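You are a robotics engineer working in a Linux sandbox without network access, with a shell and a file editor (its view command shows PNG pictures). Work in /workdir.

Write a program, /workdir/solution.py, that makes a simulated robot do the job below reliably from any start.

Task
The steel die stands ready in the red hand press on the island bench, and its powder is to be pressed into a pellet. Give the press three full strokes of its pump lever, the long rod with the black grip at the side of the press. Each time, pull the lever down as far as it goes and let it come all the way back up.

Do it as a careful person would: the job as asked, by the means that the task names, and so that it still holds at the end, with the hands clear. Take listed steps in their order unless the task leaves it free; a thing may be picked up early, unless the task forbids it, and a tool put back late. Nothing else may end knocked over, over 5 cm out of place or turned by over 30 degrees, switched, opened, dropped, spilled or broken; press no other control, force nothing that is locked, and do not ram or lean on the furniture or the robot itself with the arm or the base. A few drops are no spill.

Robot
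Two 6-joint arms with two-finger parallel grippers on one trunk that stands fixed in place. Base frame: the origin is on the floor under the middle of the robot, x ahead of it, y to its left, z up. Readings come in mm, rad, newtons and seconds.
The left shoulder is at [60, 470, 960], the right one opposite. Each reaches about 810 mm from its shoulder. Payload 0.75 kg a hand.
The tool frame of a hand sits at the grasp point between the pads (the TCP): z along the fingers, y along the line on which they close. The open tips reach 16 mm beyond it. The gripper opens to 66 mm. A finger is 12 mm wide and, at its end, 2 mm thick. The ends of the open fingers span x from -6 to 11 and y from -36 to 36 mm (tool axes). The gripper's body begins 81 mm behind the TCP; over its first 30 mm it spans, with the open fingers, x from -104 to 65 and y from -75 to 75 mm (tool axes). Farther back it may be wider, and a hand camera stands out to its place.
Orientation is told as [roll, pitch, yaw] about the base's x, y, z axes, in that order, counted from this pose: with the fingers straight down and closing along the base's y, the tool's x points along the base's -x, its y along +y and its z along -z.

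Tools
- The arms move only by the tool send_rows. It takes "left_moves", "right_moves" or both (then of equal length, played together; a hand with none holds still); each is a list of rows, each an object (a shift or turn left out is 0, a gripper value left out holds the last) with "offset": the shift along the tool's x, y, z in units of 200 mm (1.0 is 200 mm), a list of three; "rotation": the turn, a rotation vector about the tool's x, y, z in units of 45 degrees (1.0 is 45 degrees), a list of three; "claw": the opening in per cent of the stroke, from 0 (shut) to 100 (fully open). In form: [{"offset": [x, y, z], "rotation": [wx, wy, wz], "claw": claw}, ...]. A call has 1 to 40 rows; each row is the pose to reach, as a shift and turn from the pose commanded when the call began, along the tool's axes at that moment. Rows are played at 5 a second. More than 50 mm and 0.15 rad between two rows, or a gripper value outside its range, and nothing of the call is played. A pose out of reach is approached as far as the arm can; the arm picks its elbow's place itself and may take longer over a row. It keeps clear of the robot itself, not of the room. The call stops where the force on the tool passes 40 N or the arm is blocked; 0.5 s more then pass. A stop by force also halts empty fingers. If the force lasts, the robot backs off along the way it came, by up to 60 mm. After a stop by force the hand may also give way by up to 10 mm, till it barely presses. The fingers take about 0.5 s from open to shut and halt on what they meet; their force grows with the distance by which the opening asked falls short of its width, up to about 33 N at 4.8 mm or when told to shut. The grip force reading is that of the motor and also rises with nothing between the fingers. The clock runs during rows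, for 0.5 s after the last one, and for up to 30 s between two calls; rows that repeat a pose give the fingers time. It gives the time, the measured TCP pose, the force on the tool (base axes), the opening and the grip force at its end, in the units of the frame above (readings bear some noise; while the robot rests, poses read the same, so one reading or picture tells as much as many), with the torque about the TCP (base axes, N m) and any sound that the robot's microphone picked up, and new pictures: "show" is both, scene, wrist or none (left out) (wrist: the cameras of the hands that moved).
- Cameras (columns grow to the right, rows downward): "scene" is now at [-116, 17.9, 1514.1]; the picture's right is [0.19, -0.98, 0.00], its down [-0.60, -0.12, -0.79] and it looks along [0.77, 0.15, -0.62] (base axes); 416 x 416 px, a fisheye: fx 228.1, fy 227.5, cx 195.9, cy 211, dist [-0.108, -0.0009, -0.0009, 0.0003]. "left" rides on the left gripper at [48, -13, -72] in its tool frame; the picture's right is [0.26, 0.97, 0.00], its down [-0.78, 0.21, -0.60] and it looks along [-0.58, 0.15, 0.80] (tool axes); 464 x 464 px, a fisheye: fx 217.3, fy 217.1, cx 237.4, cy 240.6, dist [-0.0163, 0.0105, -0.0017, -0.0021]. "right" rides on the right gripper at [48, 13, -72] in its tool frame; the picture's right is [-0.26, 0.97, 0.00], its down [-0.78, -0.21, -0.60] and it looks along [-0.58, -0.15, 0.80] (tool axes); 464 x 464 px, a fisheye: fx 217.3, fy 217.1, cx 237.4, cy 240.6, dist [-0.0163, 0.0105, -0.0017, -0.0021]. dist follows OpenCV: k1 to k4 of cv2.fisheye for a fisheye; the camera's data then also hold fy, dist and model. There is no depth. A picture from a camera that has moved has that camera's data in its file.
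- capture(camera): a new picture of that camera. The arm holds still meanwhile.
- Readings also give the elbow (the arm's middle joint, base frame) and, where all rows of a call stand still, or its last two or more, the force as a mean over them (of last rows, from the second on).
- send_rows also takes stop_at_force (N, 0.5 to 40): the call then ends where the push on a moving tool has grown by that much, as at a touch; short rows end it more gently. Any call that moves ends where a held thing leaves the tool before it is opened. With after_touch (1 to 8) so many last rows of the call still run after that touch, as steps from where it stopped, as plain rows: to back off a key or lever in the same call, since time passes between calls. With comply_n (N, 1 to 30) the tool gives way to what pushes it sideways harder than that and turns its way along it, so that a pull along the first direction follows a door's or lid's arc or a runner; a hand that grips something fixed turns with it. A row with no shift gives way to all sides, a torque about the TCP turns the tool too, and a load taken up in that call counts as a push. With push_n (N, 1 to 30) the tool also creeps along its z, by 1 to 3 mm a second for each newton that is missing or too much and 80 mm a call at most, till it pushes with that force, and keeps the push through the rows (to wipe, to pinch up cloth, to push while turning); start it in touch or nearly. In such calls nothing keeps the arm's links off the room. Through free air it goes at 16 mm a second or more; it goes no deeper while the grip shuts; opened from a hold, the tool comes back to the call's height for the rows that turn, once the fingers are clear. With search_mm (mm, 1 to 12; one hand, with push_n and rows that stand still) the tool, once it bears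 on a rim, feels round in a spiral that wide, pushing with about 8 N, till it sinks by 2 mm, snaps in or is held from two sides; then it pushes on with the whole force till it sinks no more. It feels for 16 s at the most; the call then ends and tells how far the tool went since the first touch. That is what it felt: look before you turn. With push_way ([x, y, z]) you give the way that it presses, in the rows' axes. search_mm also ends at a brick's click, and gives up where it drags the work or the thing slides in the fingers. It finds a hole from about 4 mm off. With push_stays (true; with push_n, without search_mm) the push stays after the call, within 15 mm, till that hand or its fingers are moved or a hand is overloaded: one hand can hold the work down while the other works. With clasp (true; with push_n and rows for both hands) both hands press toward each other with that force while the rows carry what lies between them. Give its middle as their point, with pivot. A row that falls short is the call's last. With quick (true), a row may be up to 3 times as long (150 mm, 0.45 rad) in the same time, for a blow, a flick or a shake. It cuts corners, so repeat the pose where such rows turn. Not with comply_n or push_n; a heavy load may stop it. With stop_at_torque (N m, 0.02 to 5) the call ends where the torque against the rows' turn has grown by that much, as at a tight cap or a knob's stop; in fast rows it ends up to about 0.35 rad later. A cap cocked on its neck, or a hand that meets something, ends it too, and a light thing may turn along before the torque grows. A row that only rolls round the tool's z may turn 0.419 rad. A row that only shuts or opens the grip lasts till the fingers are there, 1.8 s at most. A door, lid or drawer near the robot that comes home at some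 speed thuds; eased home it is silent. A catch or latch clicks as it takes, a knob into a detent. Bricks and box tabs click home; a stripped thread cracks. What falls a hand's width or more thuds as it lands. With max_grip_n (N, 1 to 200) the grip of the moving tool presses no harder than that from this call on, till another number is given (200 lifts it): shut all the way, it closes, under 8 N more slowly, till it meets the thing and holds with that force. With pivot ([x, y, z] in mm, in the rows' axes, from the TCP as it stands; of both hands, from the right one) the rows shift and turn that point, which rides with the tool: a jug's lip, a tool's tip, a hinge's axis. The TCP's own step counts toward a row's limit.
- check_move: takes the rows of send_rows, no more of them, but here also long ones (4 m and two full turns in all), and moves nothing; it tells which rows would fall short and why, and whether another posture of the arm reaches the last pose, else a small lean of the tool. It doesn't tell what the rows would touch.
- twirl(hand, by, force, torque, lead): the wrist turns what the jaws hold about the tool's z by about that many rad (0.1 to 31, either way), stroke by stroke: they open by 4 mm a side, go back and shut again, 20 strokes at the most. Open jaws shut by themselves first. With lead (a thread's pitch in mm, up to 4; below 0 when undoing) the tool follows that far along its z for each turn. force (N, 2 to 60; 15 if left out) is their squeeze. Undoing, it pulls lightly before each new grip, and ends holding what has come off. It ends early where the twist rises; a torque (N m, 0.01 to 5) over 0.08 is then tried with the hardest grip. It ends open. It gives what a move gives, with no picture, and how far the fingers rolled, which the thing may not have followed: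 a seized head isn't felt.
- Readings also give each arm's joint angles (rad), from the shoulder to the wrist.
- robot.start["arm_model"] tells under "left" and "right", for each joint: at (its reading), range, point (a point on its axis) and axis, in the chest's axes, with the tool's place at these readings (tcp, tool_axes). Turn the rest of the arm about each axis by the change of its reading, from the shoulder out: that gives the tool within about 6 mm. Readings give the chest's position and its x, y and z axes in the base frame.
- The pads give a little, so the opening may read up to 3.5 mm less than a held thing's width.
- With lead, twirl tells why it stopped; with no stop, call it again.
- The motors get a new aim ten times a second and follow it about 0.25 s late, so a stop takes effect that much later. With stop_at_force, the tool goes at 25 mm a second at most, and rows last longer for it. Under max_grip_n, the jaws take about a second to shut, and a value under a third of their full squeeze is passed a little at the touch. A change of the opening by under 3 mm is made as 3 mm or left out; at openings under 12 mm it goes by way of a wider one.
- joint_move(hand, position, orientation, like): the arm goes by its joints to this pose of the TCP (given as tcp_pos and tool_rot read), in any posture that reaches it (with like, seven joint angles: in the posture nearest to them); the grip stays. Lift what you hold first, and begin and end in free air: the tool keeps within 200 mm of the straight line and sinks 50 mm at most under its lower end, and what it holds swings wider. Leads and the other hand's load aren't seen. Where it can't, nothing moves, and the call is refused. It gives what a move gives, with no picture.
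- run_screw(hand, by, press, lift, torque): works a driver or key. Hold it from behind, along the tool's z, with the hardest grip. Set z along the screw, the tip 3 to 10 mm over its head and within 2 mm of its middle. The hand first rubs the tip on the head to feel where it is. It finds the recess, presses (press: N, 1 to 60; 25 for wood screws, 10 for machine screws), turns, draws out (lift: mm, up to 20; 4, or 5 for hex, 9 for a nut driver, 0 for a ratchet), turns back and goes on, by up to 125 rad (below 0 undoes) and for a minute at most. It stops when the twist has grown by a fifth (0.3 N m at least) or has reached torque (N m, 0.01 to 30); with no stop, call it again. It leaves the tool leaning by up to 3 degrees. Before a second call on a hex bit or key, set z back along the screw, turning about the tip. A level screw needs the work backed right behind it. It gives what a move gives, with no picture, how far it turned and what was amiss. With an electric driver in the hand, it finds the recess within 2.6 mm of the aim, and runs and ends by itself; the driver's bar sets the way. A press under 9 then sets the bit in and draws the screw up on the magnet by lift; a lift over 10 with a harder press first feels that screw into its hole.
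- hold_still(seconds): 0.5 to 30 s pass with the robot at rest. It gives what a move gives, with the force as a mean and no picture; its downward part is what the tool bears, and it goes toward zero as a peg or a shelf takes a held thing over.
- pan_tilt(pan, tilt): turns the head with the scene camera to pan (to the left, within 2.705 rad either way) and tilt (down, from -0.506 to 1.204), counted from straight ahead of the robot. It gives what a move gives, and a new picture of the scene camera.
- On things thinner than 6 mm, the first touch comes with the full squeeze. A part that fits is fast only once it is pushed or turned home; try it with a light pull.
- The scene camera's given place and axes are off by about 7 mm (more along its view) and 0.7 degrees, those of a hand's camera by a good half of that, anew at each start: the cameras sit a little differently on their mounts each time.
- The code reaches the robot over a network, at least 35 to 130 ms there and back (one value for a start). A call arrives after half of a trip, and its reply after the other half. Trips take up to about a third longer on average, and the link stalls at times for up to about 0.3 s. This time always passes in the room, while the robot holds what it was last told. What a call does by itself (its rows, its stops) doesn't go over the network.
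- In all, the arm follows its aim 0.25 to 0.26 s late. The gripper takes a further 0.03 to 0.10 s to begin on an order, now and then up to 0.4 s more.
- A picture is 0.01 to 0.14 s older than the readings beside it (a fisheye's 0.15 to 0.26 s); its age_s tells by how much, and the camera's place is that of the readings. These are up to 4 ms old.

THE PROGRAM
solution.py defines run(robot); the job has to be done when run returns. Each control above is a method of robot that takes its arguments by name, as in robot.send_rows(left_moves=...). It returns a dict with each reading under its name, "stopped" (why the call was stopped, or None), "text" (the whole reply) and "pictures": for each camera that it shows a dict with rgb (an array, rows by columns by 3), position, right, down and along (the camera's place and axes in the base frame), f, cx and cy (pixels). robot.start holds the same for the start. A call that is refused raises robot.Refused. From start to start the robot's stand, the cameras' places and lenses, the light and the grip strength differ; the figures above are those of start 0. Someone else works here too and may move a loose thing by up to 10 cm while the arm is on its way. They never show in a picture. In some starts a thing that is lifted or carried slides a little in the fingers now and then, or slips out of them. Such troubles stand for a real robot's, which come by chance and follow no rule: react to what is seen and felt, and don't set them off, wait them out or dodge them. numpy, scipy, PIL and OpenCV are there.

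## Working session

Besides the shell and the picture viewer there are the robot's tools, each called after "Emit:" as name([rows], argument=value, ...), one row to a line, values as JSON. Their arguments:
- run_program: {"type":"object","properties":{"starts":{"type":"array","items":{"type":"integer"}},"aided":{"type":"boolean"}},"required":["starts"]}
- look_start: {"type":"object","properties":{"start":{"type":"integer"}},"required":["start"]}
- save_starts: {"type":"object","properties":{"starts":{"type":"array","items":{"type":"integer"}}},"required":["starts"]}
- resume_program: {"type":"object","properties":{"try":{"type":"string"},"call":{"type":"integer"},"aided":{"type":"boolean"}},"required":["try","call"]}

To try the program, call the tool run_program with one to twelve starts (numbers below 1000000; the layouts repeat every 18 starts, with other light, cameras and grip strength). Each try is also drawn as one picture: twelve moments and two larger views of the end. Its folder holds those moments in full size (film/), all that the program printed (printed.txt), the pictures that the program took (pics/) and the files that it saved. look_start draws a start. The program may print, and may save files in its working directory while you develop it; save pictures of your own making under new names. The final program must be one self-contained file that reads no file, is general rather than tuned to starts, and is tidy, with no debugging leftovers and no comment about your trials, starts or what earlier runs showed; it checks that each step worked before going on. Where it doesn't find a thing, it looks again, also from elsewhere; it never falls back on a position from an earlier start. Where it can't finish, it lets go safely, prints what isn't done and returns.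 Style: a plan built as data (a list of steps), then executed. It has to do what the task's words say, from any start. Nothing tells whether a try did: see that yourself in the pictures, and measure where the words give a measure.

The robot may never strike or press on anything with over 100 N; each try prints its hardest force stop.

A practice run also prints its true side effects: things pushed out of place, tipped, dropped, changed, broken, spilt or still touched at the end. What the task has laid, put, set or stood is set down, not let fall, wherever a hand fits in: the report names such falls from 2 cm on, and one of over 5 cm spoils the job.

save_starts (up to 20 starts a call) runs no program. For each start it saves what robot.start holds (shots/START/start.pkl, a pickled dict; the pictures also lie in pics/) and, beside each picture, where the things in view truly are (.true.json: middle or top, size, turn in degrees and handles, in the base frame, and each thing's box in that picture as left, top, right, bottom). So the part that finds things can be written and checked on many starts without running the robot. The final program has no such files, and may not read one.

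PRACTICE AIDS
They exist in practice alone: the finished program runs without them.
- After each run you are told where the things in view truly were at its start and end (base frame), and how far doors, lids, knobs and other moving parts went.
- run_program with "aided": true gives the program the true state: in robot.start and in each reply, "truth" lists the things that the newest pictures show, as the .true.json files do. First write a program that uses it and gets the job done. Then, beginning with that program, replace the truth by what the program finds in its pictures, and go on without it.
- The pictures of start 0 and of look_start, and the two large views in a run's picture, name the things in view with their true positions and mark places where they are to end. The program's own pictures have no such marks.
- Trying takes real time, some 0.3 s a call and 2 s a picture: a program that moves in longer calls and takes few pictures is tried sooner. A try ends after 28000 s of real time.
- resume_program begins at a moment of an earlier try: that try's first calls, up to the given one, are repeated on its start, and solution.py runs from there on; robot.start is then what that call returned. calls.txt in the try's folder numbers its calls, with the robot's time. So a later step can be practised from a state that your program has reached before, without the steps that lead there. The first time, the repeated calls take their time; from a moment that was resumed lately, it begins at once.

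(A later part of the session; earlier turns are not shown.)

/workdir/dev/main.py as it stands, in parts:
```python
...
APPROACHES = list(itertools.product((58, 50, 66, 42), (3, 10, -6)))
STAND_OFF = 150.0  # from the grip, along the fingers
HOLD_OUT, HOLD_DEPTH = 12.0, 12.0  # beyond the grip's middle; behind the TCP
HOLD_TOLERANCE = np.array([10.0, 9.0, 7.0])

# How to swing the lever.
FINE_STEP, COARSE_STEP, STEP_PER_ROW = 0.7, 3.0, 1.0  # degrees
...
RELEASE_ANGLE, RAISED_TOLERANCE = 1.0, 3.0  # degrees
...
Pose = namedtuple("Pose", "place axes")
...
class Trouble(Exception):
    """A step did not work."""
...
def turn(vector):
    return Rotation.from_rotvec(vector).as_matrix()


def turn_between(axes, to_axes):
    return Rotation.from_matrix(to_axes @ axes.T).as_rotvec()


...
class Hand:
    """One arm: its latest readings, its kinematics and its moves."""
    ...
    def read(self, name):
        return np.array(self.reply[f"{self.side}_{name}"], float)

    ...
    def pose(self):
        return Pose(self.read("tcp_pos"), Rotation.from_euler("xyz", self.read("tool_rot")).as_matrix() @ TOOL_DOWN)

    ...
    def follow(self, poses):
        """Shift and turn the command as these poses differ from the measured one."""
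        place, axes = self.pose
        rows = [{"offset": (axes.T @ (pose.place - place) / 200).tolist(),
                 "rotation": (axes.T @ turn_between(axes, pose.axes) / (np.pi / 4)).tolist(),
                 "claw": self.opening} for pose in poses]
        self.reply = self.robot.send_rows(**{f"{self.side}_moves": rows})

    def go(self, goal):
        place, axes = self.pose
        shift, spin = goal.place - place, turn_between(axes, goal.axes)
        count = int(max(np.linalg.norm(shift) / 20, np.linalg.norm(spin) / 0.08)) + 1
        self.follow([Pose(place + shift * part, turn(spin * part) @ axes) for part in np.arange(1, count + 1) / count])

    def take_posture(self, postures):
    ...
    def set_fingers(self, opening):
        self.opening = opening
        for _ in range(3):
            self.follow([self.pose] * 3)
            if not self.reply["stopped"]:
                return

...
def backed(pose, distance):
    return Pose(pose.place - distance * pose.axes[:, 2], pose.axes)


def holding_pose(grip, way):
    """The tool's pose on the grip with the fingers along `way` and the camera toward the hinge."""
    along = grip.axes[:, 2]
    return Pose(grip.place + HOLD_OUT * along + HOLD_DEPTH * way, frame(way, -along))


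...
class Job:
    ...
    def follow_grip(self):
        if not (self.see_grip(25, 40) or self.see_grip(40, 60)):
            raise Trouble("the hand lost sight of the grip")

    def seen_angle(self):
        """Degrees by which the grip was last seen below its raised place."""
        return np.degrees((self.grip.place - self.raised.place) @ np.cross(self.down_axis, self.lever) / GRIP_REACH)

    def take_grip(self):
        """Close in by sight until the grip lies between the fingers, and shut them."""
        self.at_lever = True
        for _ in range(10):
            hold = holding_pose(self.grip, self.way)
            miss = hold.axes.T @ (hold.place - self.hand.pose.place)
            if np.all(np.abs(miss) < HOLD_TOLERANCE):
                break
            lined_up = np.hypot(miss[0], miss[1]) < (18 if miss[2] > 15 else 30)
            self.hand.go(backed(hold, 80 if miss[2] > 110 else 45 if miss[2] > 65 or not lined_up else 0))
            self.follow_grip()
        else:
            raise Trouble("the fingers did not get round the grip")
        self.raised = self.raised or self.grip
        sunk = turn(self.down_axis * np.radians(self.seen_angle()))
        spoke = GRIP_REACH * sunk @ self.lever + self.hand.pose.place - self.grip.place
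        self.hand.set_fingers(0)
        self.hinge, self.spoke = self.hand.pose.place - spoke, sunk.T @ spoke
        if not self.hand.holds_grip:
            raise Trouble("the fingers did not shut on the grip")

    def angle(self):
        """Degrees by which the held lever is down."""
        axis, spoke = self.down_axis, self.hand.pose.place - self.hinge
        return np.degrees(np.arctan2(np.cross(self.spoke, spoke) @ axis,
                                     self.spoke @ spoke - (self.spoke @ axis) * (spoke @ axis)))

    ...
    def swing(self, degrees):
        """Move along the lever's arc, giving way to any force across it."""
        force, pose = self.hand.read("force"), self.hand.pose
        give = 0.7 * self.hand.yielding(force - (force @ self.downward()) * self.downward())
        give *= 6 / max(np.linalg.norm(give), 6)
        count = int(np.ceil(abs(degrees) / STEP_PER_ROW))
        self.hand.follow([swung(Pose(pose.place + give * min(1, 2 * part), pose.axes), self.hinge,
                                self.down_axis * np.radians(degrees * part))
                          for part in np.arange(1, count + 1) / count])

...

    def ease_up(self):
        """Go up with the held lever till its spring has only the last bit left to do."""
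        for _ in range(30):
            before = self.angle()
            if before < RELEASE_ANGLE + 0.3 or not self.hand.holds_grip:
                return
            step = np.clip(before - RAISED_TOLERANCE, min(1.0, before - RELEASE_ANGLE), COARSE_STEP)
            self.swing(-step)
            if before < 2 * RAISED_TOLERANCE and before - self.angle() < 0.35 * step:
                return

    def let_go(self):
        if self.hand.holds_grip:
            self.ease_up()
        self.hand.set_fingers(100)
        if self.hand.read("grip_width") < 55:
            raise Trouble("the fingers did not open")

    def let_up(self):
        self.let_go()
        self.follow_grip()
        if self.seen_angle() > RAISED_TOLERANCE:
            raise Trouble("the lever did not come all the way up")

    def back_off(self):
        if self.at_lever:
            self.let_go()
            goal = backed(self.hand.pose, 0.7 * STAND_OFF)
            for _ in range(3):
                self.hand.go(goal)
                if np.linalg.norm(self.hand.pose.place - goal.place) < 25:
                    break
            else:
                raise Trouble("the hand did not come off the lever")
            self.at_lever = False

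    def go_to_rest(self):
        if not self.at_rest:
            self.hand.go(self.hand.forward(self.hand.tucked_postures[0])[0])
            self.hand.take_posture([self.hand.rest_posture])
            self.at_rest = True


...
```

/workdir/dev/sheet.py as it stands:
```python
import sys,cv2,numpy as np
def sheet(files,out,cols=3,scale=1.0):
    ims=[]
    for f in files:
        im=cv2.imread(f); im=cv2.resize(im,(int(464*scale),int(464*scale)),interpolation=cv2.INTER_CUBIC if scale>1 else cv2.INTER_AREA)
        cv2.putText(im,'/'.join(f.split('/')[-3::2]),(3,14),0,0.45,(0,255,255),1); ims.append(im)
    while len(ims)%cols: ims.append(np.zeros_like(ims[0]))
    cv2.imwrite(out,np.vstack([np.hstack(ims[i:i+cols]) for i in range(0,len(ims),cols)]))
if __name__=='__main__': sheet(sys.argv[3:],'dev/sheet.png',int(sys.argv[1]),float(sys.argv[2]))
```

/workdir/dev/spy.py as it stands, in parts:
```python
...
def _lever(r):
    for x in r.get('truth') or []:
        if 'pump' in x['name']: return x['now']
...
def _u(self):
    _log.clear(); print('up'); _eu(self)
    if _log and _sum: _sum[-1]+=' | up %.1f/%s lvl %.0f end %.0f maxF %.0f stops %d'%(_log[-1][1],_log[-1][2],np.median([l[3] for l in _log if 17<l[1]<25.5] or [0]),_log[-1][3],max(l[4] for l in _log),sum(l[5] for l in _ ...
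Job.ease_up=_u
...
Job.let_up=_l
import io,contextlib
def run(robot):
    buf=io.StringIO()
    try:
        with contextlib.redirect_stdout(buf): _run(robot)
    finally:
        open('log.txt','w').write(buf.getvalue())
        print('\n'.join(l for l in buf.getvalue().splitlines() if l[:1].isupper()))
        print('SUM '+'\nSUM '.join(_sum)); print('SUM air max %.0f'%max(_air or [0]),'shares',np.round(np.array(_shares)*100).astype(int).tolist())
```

Emit:
run_program(starts=[200,201,202,203,204], aided=true)

```text
start 200: the program ran to its end; ended at 160 s after 158 calls; force stops 4, the hardest at 71 N; side effects: none; picture: runs/013_start200/film.png
truly, at the start (base frame, mm): pellet press pump handle middle [619.0, 20.0, 1182.0], turned to -0.0 degrees (shut 0.0, open 30.0); polished weld mount middle [460.0, 440.0, 909.0], turned -90.0 degrees; powder vial middle [460.0, -580.0, 930.0], turned -90.0 degrees; ball mill time dial middle [550.0, -450.0, 984.0], turned to -0.0 degrees (shut 0.0, open 100.0); micro spatula middle [460.0, -424.0, 901.0], turned -84.0 degrees; ball mill start button middle [558.0, -512.0, 986.0], slid to -0.0 (shut 0.0, open 3.0); hardness tester start button middle [560.0, 535.0, 978.0], slid to -0.0 (shut 0.0, open 3.0); hardness tester power switch middle [557.0, 708.0, 979.0], turned to -7.0 degrees (shut -7.0, open 7.0); indenter middle [670.0, 620.0, 1198.0], slid to 0.0 (shut 0.0, open 62.0); mill hood middle [712.0, -340.0, 1103.0], turned to -0.0 degrees (shut 0.0, open 80.0)
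truly, at the end (base frame, mm): pellet press pump handle middle [619.0, 20.0, 1182.0], turned to -0.0 degrees (shut 0.0, open 30.0); polished weld mount middle [460.0, 440.0, 909.0], turned -90.0 degrees; powder vial middle [460.0, -580.0, 930.0], turned -90.0 degrees; ball mill time dial middle [550.0, -450.0, 984.0], turned to -0.0 degrees (shut 0.0, open 100.0); micro spatula middle [460.0, -424.0, 901.0], turned -84.0 degrees; ball mill start button middle [558.0, -512.0, 986.0], slid to -0.0 (shut 0.0, open 3.0); mill hood middle [712.0, -340.0, 1103.0], turned to -0.0 degrees (shut 0.0, open 80.0)
truly, parts that move: pellet press pump handle turns from 0 (shut) to 30 (open) degrees: -0 at the start, -0 to 30 on the way, -0 at the end; ball mill time dial turns from 0 (shut) to 100 (open) degrees: -0 at the start, -0 to -0 on the way, -0 at the end; ball mill start button slides from 0 (shut) to 3 (open) mm: -0 at the start, -0 to -0 on the way, -0 at the end; hardness tester start button slides from 0 (shut) to 3 (open) mm: -0 at the start, -0 to -0 on the way, -0 at the end; hardness tester power switch turns from -7 (shut) to 7 (open) degrees: -7 at the start, -7 to -7 on the way, -7 at the end; indenter slides from 0 (shut) to 62 (open) mm: 0 at the start, 0 to 0 on the way, 0 at the end; mill hood turns from 0 (shut) to 80 (open) degrees: -0 at the start, -0 to -0 on the way, -0 at the end; pellet press ram slides from 0 (shut) to 12 (open) mm: -0 at the start, -0 to 6.1 on the way, 6.1 at the end
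Injected slip
Trying to pull stroke 1 down to the stop: the grip slipped out of the fingers
Injected slip
The lever has had 3 full strokes and is up again.
SUM dn 14.8/16.6 lvl 0 end 23 maxF 27 stops 0
SUM dn 28.2/30.0 lvl 26 end 38 maxF 38 stops 1 | up 17.8/19.4 lvl 6 end 4 maxF 30 stops 0 | seen -0.3/-0.0
SUM dn 28.3/30.0 lvl 26 end 39 maxF 40 stops 0 | up 1.1/1.2 lvl 6 end -7 maxF 20 stops 1 | seen 0.1/-0.0
SUM dn 28.9/30.0 lvl 20 end 35 maxF 38 stops 1 | up 1.0/1.2 lvl 9 end -7 maxF 27 stops 0 | seen -0.3/-0.0
SUM air max 24 shares [83, 35, 100, 100, 100, 100, 100, 99, 100, 100, 100, 100, 100, 100, 100, 100, 96, 100, 98]

start 201: the program ran to its end; ended at 149 s after 136 calls; force stops 0; side effects: none; picture: runs/013_start201/film.png
truly, at the start (base frame, mm): pellet press pump handle middle [519.0, 70.0, 1182.0], turned to -0.0 degrees (shut 0.0, open 30.0); ball mill start button middle [458.0, -462.0, 986.0], slid to -0.0 (shut 0.0, open 3.0); ball mill time dial middle [450.0, -400.0, 984.0], turned to 0.0 degrees (shut 0.0, open 100.0); powder vial middle [360.0, -530.0, 930.0], turned -90.0 degrees; polished weld mount middle [360.0, 490.0, 909.0], turned -90.0 degrees; hardness tester start button middle [460.0, 585.0, 978.0], slid to -0.0 (shut 0.0, open 3.0); micro spatula middle [360.0, -374.0, 901.0], turned -84.0 degrees; indenter middle [570.0, 670.0, 1198.0], slid to 0.0 (shut 0.0, open 62.0); ball mill power switch middle [456.0, -190.0, 987.0], turned to -7.0 degrees (shut -7.0, open 7.0); mill hood middle [612.0, -290.0, 1103.0], turned to -0.0 degrees (shut 0.0, open 80.0); hardness tester load dial middle [640.0, 585.0, 1290.0], turned to 0.0 degrees (shut 0.0, open 120.0); stirring rod middle [340.0, 150.0, 903.0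], turned -88.0 degrees; pellet die middle [600.0, 210.0, 1056.0], turned 90.0 degrees; pellet press ram middle [600.0, 210.0, 1016.0], slid to -0.0 (shut 0.0, open 12.0); pellet press release valve middle [456.0, 138.0, 945.0], turned to -0.0 degrees (shut 0.0, open 90.0); lab balance tare button middle [476.0, -830.0, 961.0], slid to -0.0 (shut 0.0, open 2.0)
truly, at the end (base frame, mm): pellet press pump handle middle [519.0, 70.0, 1182.0], turned to -0.0 degrees (shut 0.0, open 30.0); ball mill start button middle [458.0, -462.0, 986.0], slid to -0.0 (shut 0.0, open 3.0); ball mill time dial middle [450.0, -400.0, 984.0], turned to 0.0 degrees (shut 0.0, open 100.0); powder vial middle [360.0, -530.0, 930.0], turned -90.0 degrees; polished weld mount middle [360.0, 490.0, 909.0], turned -90.0 degrees; micro spatula middle [360.0, -374.0, 901.0], turned -84.0 degrees; ball mill power switch middle [456.0, -190.0, 987.0], turned to -7.0 degrees (shut -7.0, open 7.0); mill hood middle [612.0, -290.0, 1103.0], turned to -0.0 degrees (shut 0.0, open 80.0); hardness tester power switch middle [457.0, 758.0, 979.0], turned to -7.0 degrees (shut -7.0, open 7.0); hardness tester load dial middle [640.0, 585.0, 1290.0], turned to 0.0 degrees (shut 0.0, open 120.0); stirring rod middle [340.0, 150.0, 903.0], turned -88.0 degrees; pellet die middle [600.0, 210.0, 1062.0], turned 90.0 degrees; pellet press ram middle [600.0, 210.0, 1022.0], slid to 6.1 (shut 0.0, open 12.0)
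truly, parts that move: pellet press pump handle turns from 0 (shut) to 30 (open) degrees: -0 at the start, -0 to 30 on the way, -0 at the end; ball mill start button slides from 0 (shut) to 3 (open) mm: -0 at the start, -0 to -0 on the way, -0 at the end; ball mill time dial turns from 0 (shut) to 100 (open) degrees: 0 at the start, 0 to 0 on the way, 0 at the end; hardness tester start button slides from 0 (shut) to 3 (open) mm: -0 at the start, -0 to -0 on the way, -0 at the end; indenter slides from 0 (shut) to 62 (open) mm: 0 at the start, 0 to 0 on the way, 0 at the end; ball mill power switch turns from -7 (shut) to 7 (open) degrees: -7 at the start, -7 to -7 on the way, -7 at the end; mill hood turns from 0 (shut) to 80 (open) degrees: -0 at the start, -0 to -0 on the way, -0 at the end; hardness tester load dial turns from 0 (shut) to 120 (open) degrees: 0 at the start, 0 to 0 on the way, 0 at the end
Trying to find the lever's grip: the lever's black grip is not to be seen
The lever has had 3 full strokes and is up again.
SUM dn 28.5/30.0 lvl 18 end 32 maxF 33 stops 0 | up 0.8/1.2 lvl 3 end -3 maxF 23 stops 0 | seen 0.1/-0.0
SUM dn 28.8/30.0 lvl 17 end 33 maxF 34 stops 0 | up 1.0/1.3 lvl 2 end -4 maxF 20 stops 0 | seen 0.2/-0.0
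SUM dn 28.9/30.0 lvl 17 end 30 maxF 31 stops 0 | up 1.2/1.5 lvl 2 end -6 maxF 16 stops 0 | seen 0.1/-0.0
SUM air max 17 shares [81, 35, 29, 37, 19, 41, 33, 44, 25, 20, 31, 37, 42, 40, 83, 25, 99, 100, 100, 96, 97, 90, 90]

start 202: the program ran to its end; ended at 147 s after 131 calls; force stops 0; side effects: none; picture: runs/013_start202/film.png
truly, at the start (base frame, mm): pellet press pump handle middle [569.0, 20.0, 1182.0], turned to -0.0 degrees (shut 0.0, open 30.0); ball mill time dial middle [500.0, -450.0, 984.0], turned to -0.0 degrees (shut 0.0, open 100.0); ball mill start button middle [508.0, -512.0, 986.0], slid to -0.0 (shut 0.0, open 3.0); polished weld mount middle [410.0, 440.0, 909.0], turned -90.0 degrees; powder vial middle [410.0, -580.0, 930.0], turned -90.0 degrees; micro spatula middle [410.0, -424.0, 901.0], turned -84.0 degrees; hardness tester start button middle [510.0, 535.0, 978.0], slid to -0.0 (shut 0.0, open 3.0); ball mill power switch middle [506.0, -240.0, 987.0], turned to -7.0 degrees (shut -7.0, open 7.0); indenter middle [620.0, 620.0, 1198.0], slid to 0.0 (shut 0.0, open 62.0); mill hood middle [662.0, -340.0, 1103.0], turned to -0.0 degrees (shut 0.0, open 80.0); hardness tester load dial middle [690.0, 535.0, 1290.0], turned to 0.0 degrees (shut 0.0, open 120.0); milling jar middle [410.0, -120.0, 929.0], turned -90.0 degrees
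truly, at the end (base frame, mm): pellet press pump handle middle [569.0, 20.0, 1182.0], turned to -0.0 degrees (shut 0.0, open 30.0); ball mill time dial middle [500.0, -450.0, 984.0], turned to -0.0 degrees (shut 0.0, open 100.0); ball mill start button middle [508.0, -512.0, 986.0], slid to -0.0 (shut 0.0, open 3.0); polished weld mount middle [410.0, 440.0, 909.0], turned -90.0 degrees; powder vial middle [410.0, -580.0, 930.0], turned -90.0 degrees; micro spatula middle [410.0, -424.0, 901.0], turned -84.0 degrees; hardness tester start button middle [510.0, 535.0, 978.0], slid to -0.0 (shut 0.0, open 3.0); ball mill power switch middle [506.0, -240.0, 987.0], turned to -7.0 degrees (shut -7.0, open 7.0); indenter middle [620.0, 620.0, 1198.0], slid to 0.0 (shut 0.0, open 62.0); mill hood middle [662.0, -340.0, 1103.0], turned to -0.0 degrees (shut 0.0, open 80.0); hardness tester load dial middle [690.0, 535.0, 1290.0], turned to 0.0 degrees (shut 0.0, open 120.0); milling jar middle [410.0, -120.0, 929.0], turned -90.0 degrees
truly, parts that move: pellet press pump handle turns from 0 (shut) to 30 (open) degrees: -0 at the start, -0 to 30 on the way, -0 at the end; ball mill time dial turns from 0 (shut) to 100 (open) degrees: -0 at the start, -0 to -0 on the way, -0 at the end; ball mill start button slides from 0 (shut) to 3 (open) mm: -0 at the start, -0 to -0 on the way, -0 at the end; hardness tester start button slides from 0 (shut) to 3 (open) mm: -0 at the start, -0 to -0 on the way, -0 at the end; ball mill power switch turns from -7 (shut) to 7 (open) degrees: -7 at the start, -7 to -7 on the way, -7 at the end; indenter slides from 0 (shut) to 62 (open) mm: 0 at the start, 0 to 0 on the way, 0 at the end; mill hood turns from 0 (shut) to 80 (open)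 degrees: -0 at the start, -0 to -0 on the way, -0 at the end; hardness tester load dial turns from 0 (shut) to 120 (open) degrees: 0 at the start, 0 to 0 on the way, 0 at the end
Hand right [0.4 0.9 0.1]
The lever has had 3 full strokes and is up again.
SUM dn 29.8/30.0 lvl 18 end 32 maxF 35 stops 0 | up 0.9/1.0 lvl 4 end -9 maxF 33 stops 0 | seen -0.1/-0.0
SUM dn 29.6/30.0 lvl 18 end 28 maxF 30 stops 0 | up 0.8/1.3 lvl 3 end -10 maxF 20 stops 0 | seen -0.1/-0.0
SUM dn 30.2/30.0 lvl 18 end 27 maxF 28 stops 0 | up 0.7/0.8 lvl 3 end -9 maxF 22 stops 0 | seen -0.0/-0.0
SUM air max 22 shares [81, 24, 99, 100, 98, 96, 93, 97, 99, 92, 98]

start 203: the program ran to its end; ended at 168 s after 160 calls; force stops 6, the hardest at 52 N; side effects: none; picture: runs/013_start203/film.png
truly, at the start (base frame, mm): pellet press pump handle middle [619.0, 20.0, 1182.0], turned to -0.0 degrees (shut 0.0, open 30.0); polished weld mount middle [460.0, 440.0, 909.0], turned -90.0 degrees; powder vial middle [460.0, -580.0, 930.0], turned -90.0 degrees; ball mill time dial middle [550.0, -450.0, 984.0], turned to -0.0 degrees (shut 0.0, open 100.0); micro spatula middle [460.0, -424.0, 901.0], turned -84.0 degrees; ball mill start button middle [558.0, -512.0, 986.0], slid to -0.0 (shut 0.0, open 3.0); hardness tester start button middle [560.0, 535.0, 978.0], slid to -0.0 (shut 0.0, open 3.0); ball mill power switch middle [556.0, -240.0, 987.0], turned to -7.0 degrees (shut -7.0, open 7.0); indenter middle [670.0, 620.0, 1198.0], slid to 0.0 (shut 0.0, open 62.0); mill hood middle [712.0, -340.0, 1103.0], turned to -0.0 degrees (shut 0.0, open 80.0); milling jar middle [460.0, -120.0, 929.0], turned -90.0 degrees
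truly, at the end (base frame, mm): pellet press pump handle middle [619.0, 20.0, 1182.0], turned to -0.0 degrees (shut 0.0, open 30.0); polished weld mount middle [460.0, 440.0, 909.0], turned -90.0 degrees; powder vial middle [460.0, -580.0, 930.0], turned -90.0 degrees; ball mill time dial middle [550.0, -450.0, 984.0], turned to -0.0 degrees (shut 0.0, open 100.0); micro spatula middle [460.0, -424.0, 901.0], turned -84.0 degrees; ball mill start button middle [558.0, -512.0, 986.0], slid to -0.0 (shut 0.0, open 3.0); mill hood middle [712.0, -340.0, 1103.0], turned to -0.0 degrees (shut 0.0, open 80.0); milling jar middle [460.0, -120.0, 929.0], turned -90.0 degrees
truly, parts that move: pellet press pump handle turns from 0 (shut) to 30 (open) degrees: -0 at the start, -0 to 30 on the way, -0 at the end; ball mill time dial turns from 0 (shut) to 100 (open) degrees: -0 at the start, -0 to -0 on the way, -0 at the end; ball mill start button slides from 0 (shut) to 3 (open) mm: -0 at the start, -0 to -0 on the way, -0 at the end; hardness tester start button slides from 0 (shut) to 3 (open) mm: -0 at the start, -0 to -0 on the way, -0 at the end; ball mill power switch turns from -7 (shut) to 7 (open) degrees: -7 at the start, -7 to -7 on the way, -7 at the end; indenter slides from 0 (shut) to 62 (open) mm: 0 at the start, 0 to 0 on the way, 0 at the end; mill hood turns from 0 (shut) to 80 (open) degrees: -0 at the start, -0 to -0 on the way, -0 at the end; pellet press release valve turns from 0 (shut) to 90 (open) degrees: -0 at the start, -0 to -0 on the way, -0 at the end
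The lever has had 3 full strokes and is up again.
SUM dn 28.6/30.0 lvl 19 end 4 maxF 36 stops 2 | up 1.1/1.7 lvl -0 end -13 maxF 15 stops 0 | seen -0.3/-0.0
SUM dn 30.0/30.0 lvl 17 end 7 maxF 41 stops 2 | up 1.0/0.6 lvl 4 end 1 maxF 25 stops 0 | seen 0.2/-0.0
SUM dn 28.8/30.0 lvl 18 end 4 maxF 37 stops 2 | up 1.2/2.0 lvl 1 end -11 maxF 13 stops 0 | seen -0.3/-0.0
SUM air max 21 shares [85, 25, 100, 100, 100, 99, 100, 98, 90, 90, 92]

start 204: the program ran to its end; ended at 98 s after 91 calls; force stops 0; side effects: none; picture: runs/013_start204/film.png
truly, at the start (base frame, mm): pellet press pump handle middle [519.0, 70.0, 1182.0], turned to -0.0 degrees (shut 0.0, open 30.0); ball mill start button middle [458.0, -462.0, 986.0], slid to -0.0 (shut 0.0, open 3.0); ball mill time dial middle [450.0, -400.0, 984.0], turned to -0.0 degrees (shut 0.0, open 100.0); powder vial middle [360.0, -530.0, 930.0], turned -90.0 degrees; polished weld mount middle [360.0, 490.0, 909.0], turned -90.0 degrees; hardness tester start button middle [460.0, 585.0, 978.0], slid to -0.0 (shut 0.0, open 3.0); micro spatula middle [360.0, -374.0, 901.0], turned -84.0 degrees; indenter middle [570.0, 670.0, 1198.0], slid to 0.0 (shut 0.0, open 62.0); ball mill power switch middle [456.0, -190.0, 987.0], turned to -7.0 degrees (shut -7.0, open 7.0); mill hood middle [612.0, -290.0, 1103.0], turned to -0.0 degrees (shut 0.0, open 80.0); hardness tester load dial middle [640.0, 585.0, 1290.0], turned to 0.0 degrees (shut 0.0, open 120.0); stirring rod middle [340.0, 150.0, 903.0], turned -88.0 degrees; pellet die middle [600.0, 210.0, 1056.0], turned 90.0 degrees; pellet press ram middle [600.0, 210.0, 1016.0], slid to -0.0 (shut 0.0, open 12.0); pellet press release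 valve middle [456.0, 138.0, 945.0], turned to -0.0 degrees (shut 0.0, open 90.0)
truly, at the end (base frame, mm): pellet press pump handle middle [519.0, 70.0, 1182.0], turned to -0.0 degrees (shut 0.0, open 30.0); ball mill start button middle [458.0, -462.0, 986.0], slid to -0.0 (shut 0.0, open 3.0); ball mill time dial middle [450.0, -400.0, 984.0], turned to -0.0 degrees (shut 0.0, open 100.0); powder vial middle [360.0, -530.0, 930.0], turned -90.0 degrees; polished weld mount middle [360.0, 490.0, 909.0], turned -90.0 degrees; micro spatula middle [360.0, -374.0, 901.0], turned -84.0 degrees; ball mill power switch middle [456.0, -190.0, 987.0], turned to -7.0 degrees (shut -7.0, open 7.0); mill hood middle [612.0, -290.0, 1103.0], turned to -0.0 degrees (shut 0.0, open 80.0); hardness tester load dial middle [640.0, 585.0, 1290.0], turned to 0.0 degrees (shut 0.0, open 120.0); stirring rod middle [340.0, 150.0, 903.0], turned -88.0 degrees; pellet die middle [600.0, 210.0, 1056.0], turned 90.0 degrees; pellet press ram middle [600.0, 210.0, 1016.0], slid to -0.0 (shut 0.0, open 12.0); pellet press release valve middle [456.0, 138.0, 945.0], turned to -0.0 degrees (shut 0.0, open 90.0)
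truly, parts that move: pellet press pump handle turns from 0 (shut) to 30 (open) degrees: -0 at the start, -0 to 10.3 on the way, -0 at the end; ball mill start button slides from 0 (shut) to 3 (open) mm: -0 at the start, -0 to -0 on the way, -0 at the end; ball mill time dial turns from 0 (shut) to 100 (open) degrees: -0 at the start, -0 to -0 on the way, -0 at the end; hardness tester start button slides from 0 (shut) to 3 (open) mm: -0 at the start, -0 to -0 on the way, -0 at the end; indenter slides from 0 (shut) to 62 (open) mm: 0 at the start, 0 to 0 on the way, 0 at the end; ball mill power switch turns from -7 (shut) to 7 (open) degrees: -7 at the start, -7 to -7 on the way, -7 at the end; mill hood turns from 0 (shut) to 80 (open) degrees: -0 at the start, -0 to -0 on the way, -0 at the end; hardness tester load dial turns from 0 (shut) to 120 (open) degrees: 0 at the start, 0 to 0 on the way, 0 at the end
Trying to pull stroke 1 down to the stop: injected jam
Trying to pull stroke 1 down to the stop: injected jam
Trying to pull stroke 1 down to the stop: injected jam
Trying to pull stroke 1 down to the stop: injected jam
Not done: pull stroke 1 down to the stop; let stroke 1 come all the way up; take the grip for stroke 2; pull stroke 2 down to the stop; let stroke 2 come all the way up; take the grip for stroke 3; pull stroke 3 down to the stop; let stroke 3 come all the way up; take the hand off the lever; bring the arm to rest
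SUM dn 10.1/10.1 lvl 0 end 16 maxF 19 stops 0 | up 1.0/1.0 lvl 0 end -5 maxF 13 stops 0
SUM dn 10.3/10.3 lvl 0 end 15 maxF 19 stops 0 | up 0.9/0.9 lvl 0 end -5 maxF 15 stops 0
SUM dn 10.2/10.3 lvl 0 end 15 maxF 19 stops 0 | up 0.8/0.8 lvl 0 end -5 maxF 12 stops 0
SUM dn 10.0/10.1 lvl 0 end 17 maxF 17 stops 0 | up 0.9/0.9 lvl 0 end -5 maxF 12 stops 0
SUM air max 18 shares [83, 27, 100, 100, 100, 100, 100, 100, 100, 100, 99, 100, 100, 100, 100, 99, 100, 100]
```

```bash
cd /workdir && grep -n -B3 -A3 -E "STOP|stopped" runs/013_start200/log.txt | cut -c1-190; echo; grep -n -i -E "stop|force" runs/013_start200/calls.txt | cut -c1-200 | head; echo; grep -E "STOP" runs/013_start203/log.txt | cut -c1-160
```

```text
44-  d  0.7 ang  26.3 adv  0.75 true 28.5 Ft  27.6 Fp  5.9 w 19.9 q6 -1.02 
45-  d  0.7 ang  27.4 adv  1.11 true 29.6 Ft  27.4 Fp  0.5 w 19.9 q6 -1.06 
46-  d  0.7 ang  27.8 adv  0.35 true 30.0 Ft  30.9 Fp  7.0 w 19.9 q6 -1.07 
47:  d  0.7 ang  26.5 adv -1.25 true 28.8 Ft   9.9 Fp 20.2 w 20.2 q6 -1.09 STOP stopped in row 1 (left hand): the force on the tool passed its limit at 42 N (th
48-  d  0.7 ang  26.2 adv -0.34 true 28.4 Ft  16.9 Fp 11.3 w 20.4 q6 -1.10 
49-  d  0.7 ang  26.7 adv  0.54 true 28.9 Ft  18.6 Fp  9.2 w 20.4 q6 -1.13 
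50-  d  0.7 ang  27.5 adv  0.74 true 29.6 Ft  19.9 Fp  5.1 w 20.4 q6 -1.15 
--
67-   fit [ 564.9   42.5 1243.4] [-71.2   3.6  70.1] 1.0
68-  see True miss [-9.1 -6.6 46.5] F 9 q [0.53, 0.28, 0.0, 1.26, -1.52, -0.47, 0.85] true -0.0 seen -0.6 
69-   fit [ 565.3   38.2 1233.6] [-68.9   6.6  72.2] 1.0
70:  see True miss [ 19.9 -12.2  25.7] F 5 q [0.58, 0.35, 0.0, 1.1, -1.72, -0.45, 1.01] true -0.0 seen 0.8 stopped in row 3 (left hand): the force on the tool passed its limit at 71 N (the r
71-   fit [ 565.3   44.4 1234.5] [-69.4   5.1  71.8] 1.0
72-  see True miss [-5.2 -0.2 42.6] F 23 q [0.55, 0.28, 0.0, 1.31, -1.37, -0.46, 0.79] true -0.0 seen 0.6 
73-   fit [ 567.2   35.5 1236.2] [-70.9   5.2  70.3] 1.0
--
95-  d  0.7 ang  28.3 adv -0.03 true 30.0 Ft  34.9 Fp 10.8 w 19.0 q6 -1.06 
96-  d  0.7 ang  28.3 adv -0.00 true 30.0 Ft  39.4 Fp  7.5 w 19.2 q6 -1.08 
97-up
98:  d -3.0 ang  27.2 adv -1.09 true 29.0 Ft  10.1 Fp 17.3 w 19.2 q6 -1.08 STOP stopped in row 1 (left hand): the force on the tool passed its limit at 43 N (th
99-  d -3.0 ang  24.1 adv -3.05 true 25.8 Ft   8.9 Fp  9.0 w 19.2 q6 -1.02 
100-  d -3.0 ang  21.4 adv -2.74 true 23.0 Ft   5.9 Fp  2.7 w 19.2 q6 -0.96 
101-  d -3.0 ang  18.4 adv -2.95 true 20.0 Ft   3.0 Fp  4.9 w 19.2 q6 -0.87 
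--
129-  d  0.7 ang  28.1 adv  0.58 true 29.7 Ft  22.8 Fp  4.4 w 20.6 q6 -1.23 
130-  d  0.7 ang  28.4 adv  0.32 true 30.0 Ft  24.6 Fp  6.4 w 20.6 q6 -1.24 
131-  d  0.7 ang  28.4 adv -0.00 true 30.0 Ft  32.6 Fp 19.6 w 20.6 q6 -1.25 
132:  d  0.7 ang  27.4 adv -1.00 true 29.0 Ft   8.8 Fp 12.8 w 21.1 q6 -1.25 STOP stopped in row 1 (left hand): the force on the tool passed its limit at 44 N (th
133-  d  0.7 ang  27.1 adv -0.31 true 28.6 Ft  16.8 Fp  8.6 w 21.1 q6 -1.26 
134-  d  0.7 ang  27.7 adv  0.57 true 29.1 Ft  17.1 Fp  3.8 w 21.1 q6 -1.28 
135-  d  0.7 ang  28.0 adv  0.35 true 29.5 Ft  16.1 Fp  3.9 w 21.1 q6 -1.31 


  d  0.7 ang  28.4 adv -0.19 true 29.8 Ft   4.5 Fp  7.7 w 19.7 q6 -1.09 STOP stopped in row 1 (left hand): the force on the tool passed its limit at 52 N (th
  d  0.7 ang  28.5 adv -0.11 true 29.8 Ft   3.9 Fp  9.6 w 22.0 q6 -1.26 STOP stopped in row 1 (left hand): the force on the tool passed its limit at 51 N (th
  d  0.7 ang  29.5 adv -0.05 true 29.9 Ft   4.9 Fp  8.9 w 24.4 q6 -1.44 STOP stopped in row 1 (left hand): the force on the tool passed its limit at 48 N (th
  d  0.7 ang  29.5 adv -0.49 true 29.4 Ft   7.1 Fp 16.3 w 25.8 q6 -1.56 STOP stopped in row 1 (left hand): the force on the tool passed its limit at 45 N (th
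  d  0.7 ang  28.6 adv -0.20 true 29.8 Ft   4.9 Fp  6.6 w 19.0 q6 -1.05 STOP stopped in row 1 (left hand): the force on the tool passed its limit at 40 N (th
  d  0.7 ang  28.6 adv -0.16 true 29.8 Ft   4.4 Fp  6.0 w 20.9 q6 -1.23 STOP stopped in row 1 (left hand): the force on the tool passed its limit at 50 N (th
```

```bash
cd /workdir && sed -n 50,80p runs/013_start200/log.txt | cut -c1-330; sed -n 132,146p runs/013_start200/log.txt | cut -c1-100; ls runs/013_start200/pics | grep left.png | tr '\n' ' '
```

```text
  d  0.7 ang  27.5 adv  0.74 true 29.6 Ft  19.9 Fp  5.1 w 20.4 q6 -1.15 
  d  0.7 ang  27.9 adv  0.39 true 30.0 Ft  19.3 Fp  2.1 w 20.6 q6 -1.18 
  d  0.7 ang  27.9 adv -0.00 true 30.0 Ft  23.9 Fp 13.7 w 20.6 q6 -1.19 
  d  0.7 ang  27.9 adv  0.02 true 30.0 Ft  28.9 Fp 12.4 w 21.1 q6 -1.21 
  d  0.7 ang  28.1 adv  0.19 true 30.0 Ft  32.2 Fp  9.4 w 21.8 q6 -1.24 
  d  0.7 ang  28.1 adv  0.08 true 30.0 Ft  34.9 Fp  4.6 w 22.1 q6 -1.27 
  d  0.7 ang  28.2 adv  0.03 true 30.0 Ft  38.0 Fp  5.7 w 22.3 q6 -1.28 
up
  d -3.0 ang  27.8 adv -0.42 true 29.5 Ft  14.8 Fp 18.2 w 22.1 q6 -1.26 
  d -3.0 ang  24.8 adv -2.91 true 26.6 Ft   8.1 Fp 29.4 w 22.1 q6 -1.18 
  d -3.0 ang  21.4 adv -3.41 true 23.1 Ft   6.4 Fp 27.2 w 22.1 q6 -1.09 
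  d -3.0 ang  17.8 adv -3.62 true 19.4 Ft   3.6 Fp 27.6 w 22.3 q6 -0.99 
Injected slip
   fit [ 578.1   58.1 1228.8] [-69.1   0.   72.4] 1.0
  see True miss [-50.5 134.4  49.4] F 5 q [0.67, 0.45, 0.0, 1.73, -0.37, -1.07, -0.72] true -0.0 seen -0.3 
   fit [ 571.5   47.1 1240.6] [-70.8   4.1  70.6] 1.0
  see True miss [-42.3  14.7  47. ] F 8 q [0.51, 0.31, 0.0, 1.34, -1.4, -0.51, 0.75] true -0.0 seen -1.1 
   fit [ 564.9   42.5 1243.4] [-71.2   3.6  70.1] 1.0
  see True miss [-9.1 -6.6 46.5] F 9 q [0.53, 0.28, 0.0, 1.26, -1.52, -0.47, 0.85] true -0.0 seen -0.6 
   fit [ 565.3   38.2 1233.6] [-68.9   6.6  72.2] 1.0
  see True miss [ 19.9 -12.2  25.7] F 5 q [0.58, 0.35, 0.0, 1.1, -1.72, -0.45, 1.01] true -0.0 seen 0.8 stopped in row 3 (left hand): the force on the tool passed its limit at 71 N (the readings are from after the stop); the commanded pose is now the measured one
   fit [ 565.3   44.4 1234.5] [-69.4   5.1  71.8] 1.0
  see True miss [-5.2 -0.2 42.6] F 23 q [0.55, 0.28, 0.0, 1.31, -1.37, -0.46, 0.79] true -0.0 seen 0.6 
   fit [ 567.2   35.5 1236.2] [-70.9   5.2  70.3] 1.0
  see True miss [14.4 -8.9 20.5] F 22 q [0.59, 0.38, 0.0, 1.1, -1.59, -0.42, 0.97] true -0.0 seen 0.1 
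   fit [ 567.8   37.4 1233.1] [-69.8   2.4  71.6] 0.96
  see True miss [ 3.6 -4.2 -2.3] F 24 q [0.6, 0.47, 0.0, 0.98, -1.75, -0.41, 1.11] true -0.0 seen 0.5 
down
  d  0.7 ang   0.5 adv -0.03 true 0.0 Ft  20.5 Fp 16.2 w 19.0 q6 -0.40 
  d  0.7 ang   1.3 adv  0.79 true 1.0 Ft  20.6 Fp 15.7 w 19.0 q6 -0.39 
  d  3.0 ang   3.9 adv  2.68 true 4.0 Ft  20.7 Fp 14.4 w 19.0 q6 -0.39 
  d  0.7 ang  27.4 adv -1.00 true 29.0 Ft   8.8 Fp 12.8 w 21.1 q6 -1.25 STOP stopped in row 1 (left 
  d  0.7 ang  27.1 adv -0.31 true 28.6 Ft  16.8 Fp  8.6 w 21.1 q6 -1.26 
  d  0.7 ang  27.7 adv  0.57 true 29.1 Ft  17.1 Fp  3.8 w 21.1 q6 -1.28 
  d  0.7 ang  28.0 adv  0.35 true 29.5 Ft  16.1 Fp  3.9 w 21.1 q6 -1.31 
  d  0.7 ang  28.1 adv  0.11 true 29.6 Ft  18.8 Fp  8.6 w 21.1 q6 -1.31 
  d  0.7 ang  28.6 adv  0.49 true 30.0 Ft  20.6 Fp  4.0 w 21.6 q6 -1.34 
  d  0.7 ang  28.7 adv  0.05 true 30.0 Ft  23.2 Fp  3.4 w 21.6 q6 -1.36 
  d  0.7 ang  28.7 adv  0.05 true 30.0 Ft  29.1 Fp  4.8 w 22.3 q6 -1.38 
  d  0.7 ang  28.8 adv  0.05 true 30.0 Ft  30.8 Fp  3.9 w 22.6 q6 -1.40 
  d  0.7 ang  28.9 adv  0.13 true 30.0 Ft  35.1 Fp  7.4 w 23.3 q6 -1.42 
up
  d -3.0 ang  28.1 adv -0.79 true 29.2 Ft  14.5 Fp 11.6 w 23.0 q6 -1.39 
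  d -3.0 ang  25.2 adv -2.86 true 26.3 Ft   8.9 Fp 25.3 w 23.0 q6 -1.33 
  d -3.0 ang  21.7 adv -3.52 true 22.6 Ft   9.9 Fp 14.6 w 23.0 q6 -1.23 
  d -3.0 ang  18.5 adv -3.17 true 19.5 Ft   5.1 Fp 25.0 w 23.3 q6 -1.14 
000_left.png 004_left.png 006_left.png 008_left.png 010_left.png 027_left.png 030_left.png 032_left.png 034_left.png 076_left.png 079_left.png 081_left.png 083_left.png 085_left.png 088_left.png 090_left.png 129_left.png 178_left.png 
```

```bash
cd /workdir && python3 dev/sheet.py 3 0.8 runs/013_start200/pics/0{76,79,81,83,85,88}_left.png; sed -n 66,84p runs/013_start200/calls.txt | tr '\n' ';'
```

```text
66 69.4 s send_rows;67 69.5 s capture;68 70.8 s send_rows;69 70.8 s capture;70 72.2 s send_rows;71 72.3 s capture;72 73.5 s send_rows;73 73.5 s capture;74 74.8 s send_rows;75 74.9 s capture;76 76.1 s send_rows;77 76.1 s capture;78 78.0 s send_rows;79 78.7 s send_rows;80 79.7 s send_rows;81 80.8 s send_rows;82 82.0 s send_rows;83 83.1 s send_rows;84 84.4 s send_rows;
```

View /workdir/dev/sheet.png

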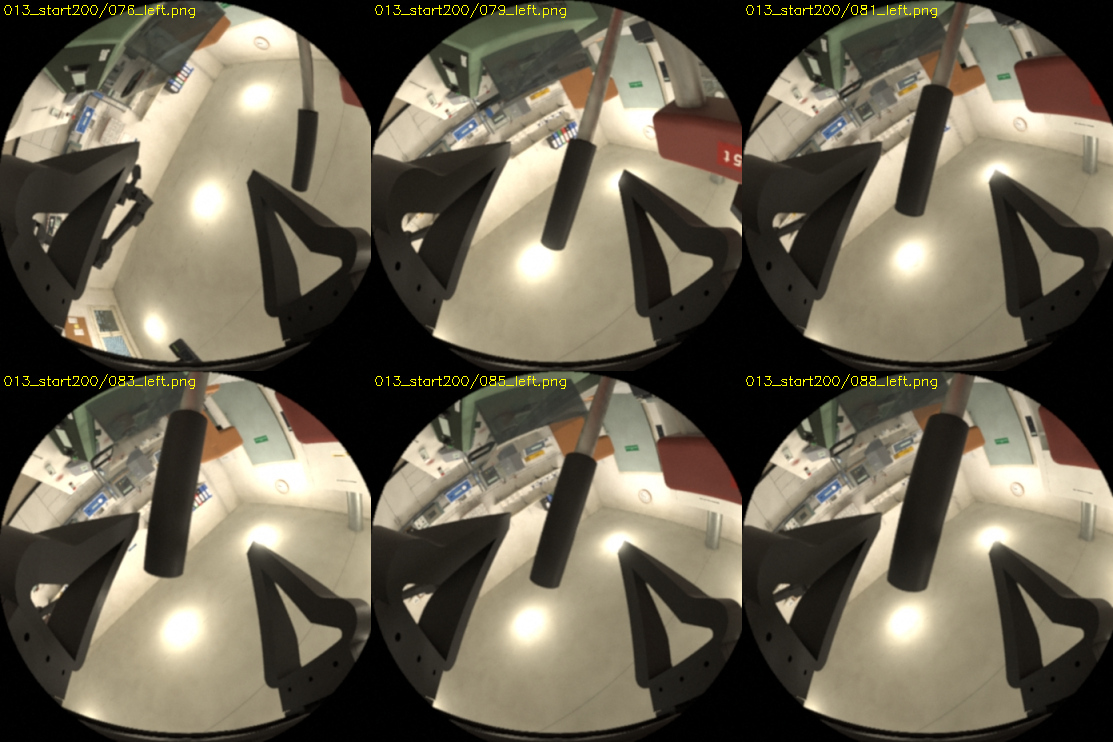

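```bash
cd /workdir && cat > solution.py <<'EOF'
import numpy as np
def run(robot):
    def mv(v,n):
        r=robot.send_rows(left_moves=[{"offset":(np.array(v)*(k+1)/n/200).tolist(),"claw":100} for k in range(n)],show="none")
        print(v,n,r['left_tcp_pos'],r['left_force'],r['left_joint angles'],r['stopped'])
    print(robot.start['left_tcp_pos'],robot.start['left_force'])
    mv([-9.1,-6.6,46.5],8)
    for n in (3,3,8):
        mv([9.1,6.6,-46.5],n); mv([-9.1,-6.6,46.5],n)
EOF
```

```text
(no output)
```

Emit:
resume_program(try="013_start200", call=69, aided=true)

```text
start 200: the program ran to its end; ended at 81 s after 7 calls; force stops 2, the hardest at 45 N; side effects: pellet handle is still touched; picture: runs/014_start200/film.png
truly, at the start (base frame, mm): pellet press pump handle middle [619.0, 20.0, 1182.0], turned to -0.0 degrees (shut 0.0, open 30.0); polished weld mount middle [460.0, 440.0, 909.0], turned -90.0 degrees; powder vial middle [460.0, -580.0, 930.0], turned -90.0 degrees; ball mill time dial middle [550.0, -450.0, 984.0], turned to -0.0 degrees (shut 0.0, open 100.0); micro spatula middle [460.0, -424.0, 901.0], turned -84.0 degrees; ball mill start button middle [558.0, -512.0, 986.0], slid to -0.0 (shut 0.0, open 3.0); hardness tester start button middle [560.0, 535.0, 978.0], slid to -0.0 (shut 0.0, open 3.0); hardness tester power switch middle [557.0, 708.0, 979.0], turned to -7.0 degrees (shut -7.0, open 7.0); indenter middle [670.0, 620.0, 1198.0], slid to 0.0 (shut 0.0, open 62.0); mill hood middle [712.0, -340.0, 1103.0], turned to -0.0 degrees (shut 0.0, open 80.0)
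truly, at the end (base frame, mm): pellet press pump handle middle [619.0, 20.0, 1182.0], turned to -0.0 degrees (shut 0.0, open 30.0); pellet die middle [700.0, 160.0, 1059.0], turned 90.0 degrees; powder vial middle [460.0, -580.0, 930.0], turned -90.0 degrees; ball mill time dial middle [550.0, -450.0, 984.0], turned to -0.0 degrees (shut 0.0, open 100.0); micro spatula middle [460.0, -424.0, 901.0], turned -84.0 degrees; ball mill start button middle [558.0, -512.0, 986.0], slid to -0.0 (shut 0.0, open 3.0); pellet press ram middle [700.0, 160.0, 1019.0], slid to 2.7 (shut 0.0, open 12.0); stirring rod middle [440.0, 100.0, 903.0], turned -88.0 degrees; ball mill power switch middle [556.0, -240.0, 987.0], turned to -7.0 degrees (shut -7.0, open 7.0); milling jar middle [460.0, -120.0, 929.0], turned -90.0 degrees; mill hood middle [712.0, -340.0, 1103.0], turned to -0.0 degrees (shut 0.0, open 80.0)
truly, parts that move: pellet press pump handle turns from 0 (shut) to 30 (open) degrees: -0 at the start, -0 to 30 on the way, -0 at the end; ball mill time dial turns from 0 (shut) to 100 (open) degrees: -0 at the start, -0 to -0 on the way, -0 at the end; ball mill start button slides from 0 (shut) to 3 (open) mm: -0 at the start, -0 to -0 on the way, -0 at the end; hardness tester start button slides from 0 (shut) to 3 (open) mm: -0 at the start, -0 to -0 on the way, -0 at the end; hardness tester power switch turns from -7 (shut) to 7 (open) degrees: -7 at the start, -7 to -7 on the way, -7 at the end; indenter slides from 0 (shut) to 62 (open) mm: 0 at the start, 0 to 0 on the way, 0 at the end; mill hood turns from 0 (shut) to 80 (open) degrees: -0 at the start, -0 to -0 on the way, -0 at the end; pellet press ram slides from 0 (shut) to 12 (open) mm: -0 at the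 start, -0 to 2.7 on the way, 2.7 at the end
[547.3, 77.7, 1247.3] [1.2, 0.7, -7.7]
[-9.1, -6.6, 46.5] 8 [547.4, 55.6, 1271.2] [8.7, -8.4, 4.5] [0.572, 0.337, 0.0, 1.122, -1.644, -0.436, 0.974] stopped in row 6 (left hand): the force on the tool passed its limit at 45 N (the readings are from after the stop); the commanded pose is now the measured one
[9.1, 6.6, -46.5] 3 [535.3, 102.2, 1257.1] [18.4, -11.5, 5.2] [0.496, 0.204, 0.0, 1.356, -1.463, -0.513, 0.78] None
[-9.1, -6.6, 46.5] 3 [540.9, 64.7, 1277.9] [-16.8, 12.1, -7.3] [0.562, 0.298, 0.0, 1.162, -1.611, -0.447, 0.942] None
[9.1, 6.6, -46.5] 3 [536.2, 102.7, 1258.6] [18.1, -10.9, 5.4] [0.494, 0.208, 0.0, 1.347, -1.475, -0.515, 0.794] None
[-9.1, -6.6, 46.5] 3 [540.6, 64.6, 1277.3] [-16.3, 11.0, -6.8] [0.562, 0.298, 0.0, 1.166, -1.606, -0.447, 0.937] None
[9.1, 6.6, -46.5] 8 [536.5, 103.4, 1258.1] [18.6, -11.8, 5.3] [0.492, 0.206, 0.0, 1.351, -1.471, -0.517, 0.792] None
[-9.1, -6.6, 46.5] 8 [541.1, 64.9, 1279.0] [-18.2, 14.4, -8.0] [0.562, 0.3, 0.0, 1.157, -1.621, -0.449, 0.955] None
```

```bash
cd /workdir && cp dev/main.py dev/main_v2.py && python3 - <<'EOF'
s=open('dev/main.py').read()
def rep(a,b):
    global s
    assert s.count(a)==1,(a,s.count(a)); s=s.replace(a,b)
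rep('''STAND_OFF = 150.0  # from the grip, along the fingers
''','''STAND_OFF, STATIONS = 150.0, (90.0, 55.0, 25.0)  # where the hand looks, short of its hold
''')
rep('''HOLD_TOLERANCE = np.array([10.0, 9.0, 7.0])
''','''HOLD_TOLERANCE, LEAN_TOLERANCE = np.array([10.0, 9.0, 7.0]), 0.15  # along the tool's axes; rad
CREEP_STEP = 12.0
''')
rep('''    def go(self, goal):
        place, axes = self.pose
        shift, spin = goal.place - place, turn_between(axes, goal.axes)
        count = int(max(np.linalg.norm(shift) / 20, np.linalg.norm(spin) / 0.08)) + 1
        self.follow([Pose(place + shift * part, turn(spin * part) @ axes) for part in np.arange(1, count + 1) / count])
''','''    def miss(self, goal):
        """The shift that is left to `goal`, along its axes, and the angle."""
        place, axes = self.pose
        return goal.axes.T @ (goal.place - place), np.linalg.norm(turn_between(axes, goal.axes))

    def go(self, goal, per_row=20):
        place, axes = self.pose
        shift, spin = goal.place - place, turn_between(axes, goal.axes)
        count = int(max(np.linalg.norm(shift), 250 * np.linalg.norm(spin)) / per_row) + 1
        parts = np.linspace(0, 1, min(count, 40) + 1)[1:]
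        self.follow([Pose(place + shift * part, turn(spin * part) @ axes) for part in parts])

    def creep(self, goal):
        """Go to `goal` along its z axis, in slow steps that undo what joint friction leads astray."""
        for _ in range(30):
            shift, lean = self.miss(goal)
            if np.abs(shift).max() < 4 and lean < LEAN_TOLERANCE / 2:
                return
            step = np.clip(shift, -CREEP_STEP, CREEP_STEP)
            if np.hypot(shift[0], shift[1]) > 8:
                step[2] = 0
            self.go(Pose(self.pose.place + goal.axes @ step, goal.axes), per_row=5)
''')
a=s.index("        for _ in range(10):\n            hold = holding_pose"); b=s.index("        self.raised = self.raised or self.grip")
s=s[:a]+'''        for _ in range(10):
            hold = holding_pose(self.grip, self.way)
            shift, lean = self.hand.miss(hold)
            if np.all(np.abs(shift) < HOLD_TOLERANCE) and lean < LEAN_TOLERANCE:
                break
            if shift[2] < 45 and abs(shift[1]) > 30:
                raise Trouble("the grip is not between the fingers")
            self.hand.creep(backed(hold, next((gap for gap in STATIONS if gap < shift[2] - 15), 0)))
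            self.follow_grip()
        else:
            raise Trouble("the fingers did not get round the grip")
'''+s[b:]
rep("count = int(np.ceil(abs(degrees) / STEP_PER_ROW))","count = int(np.ceil(abs(degrees) / STEP_PER_ROW)) + 1")
a=s.index("    def ease_up(self):"); b=s.index("    def go_to_rest(self):")
s=s[:a]+'''    def ease_up(self):
        """Go up with the held lever till its spring has only the last bit left to do."""
        for _ in range(30):
            if not self.hand.holds_grip or self.angle() < RELEASE_ANGLE + 0.3:
                return
            before = self.angle()
            step = np.clip(before - RAISED_TOLERANCE, min(1.0, before - RELEASE_ANGLE), COARSE_STEP)
            self.swing(-step)
            if before < 2 * RAISED_TOLERANCE and before - self.angle() < 0.35 * step:
                return

    def let_go(self):
        self.hand.set_fingers(100)
        if self.hand.read("grip_width") < 55:
            raise Trouble("the fingers did not open")

    def let_up(self):
        """Ease the lever up, let go of it and see that it is all the way up."""
        self.ease_up()
        if not self.hand.holds_grip:
            raise Trouble("the grip slipped out of the fingers")
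        self.let_go()
        self.follow_grip()
        if self.seen_angle() > RAISED_TOLERANCE:
            raise Trouble("the lever did not come all the way up")

    def back_off(self):
        if self.at_lever:
            self.ease_up()
            self.let_go()
            goal = backed(self.hand.pose, STATIONS[0])
            self.hand.creep(goal)
            if np.linalg.norm(self.hand.miss(goal)[0]) > 25:
                raise Trouble("the hand did not come off the lever")
            self.at_lever = False

'''+s[b:]
open('dev/main.py','w').write(s)

t=open('dev/spy.py').read()
t=t.replace("import io,contextlib",'''_cr=Hand.creep; _go=Hand.go; _creeps=[]
def _c(self,goal):
    rec=[]
    def g(s,*a,**k):
        _go(s,*a,**k); rec.append(s.miss(goal)[0]); print('     creep',rec[-1],'F %.0f'%np.linalg.norm(s.read('force')),'true',_lever(s.reply),s.reply['stopped'] or '')
    Hand.go=g
    try: _cr(self,goal)
    finally: Hand.go=_go
    _creeps.append('%d:%.0f'%(len(rec),max([abs(r[1]) for r in rec] or [0])))
Hand.creep=_c
import io,contextlib''').replace("print('SUM air max","print('SUM creeps',*_creeps); print('SUM air max")
t=t.replace("if _log and _sum: _sum[-1]+=","if _log and _sum: _sum[-1]+=")
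open('dev/spy.py','w').write(t)
EOF
cat dev/main.py dev/spy.py dev/faults.py > solution.py; python3 -m pyflakes dev/main.py 2>&1 | head
```

```text
python3.13: No module named pyflakes
```

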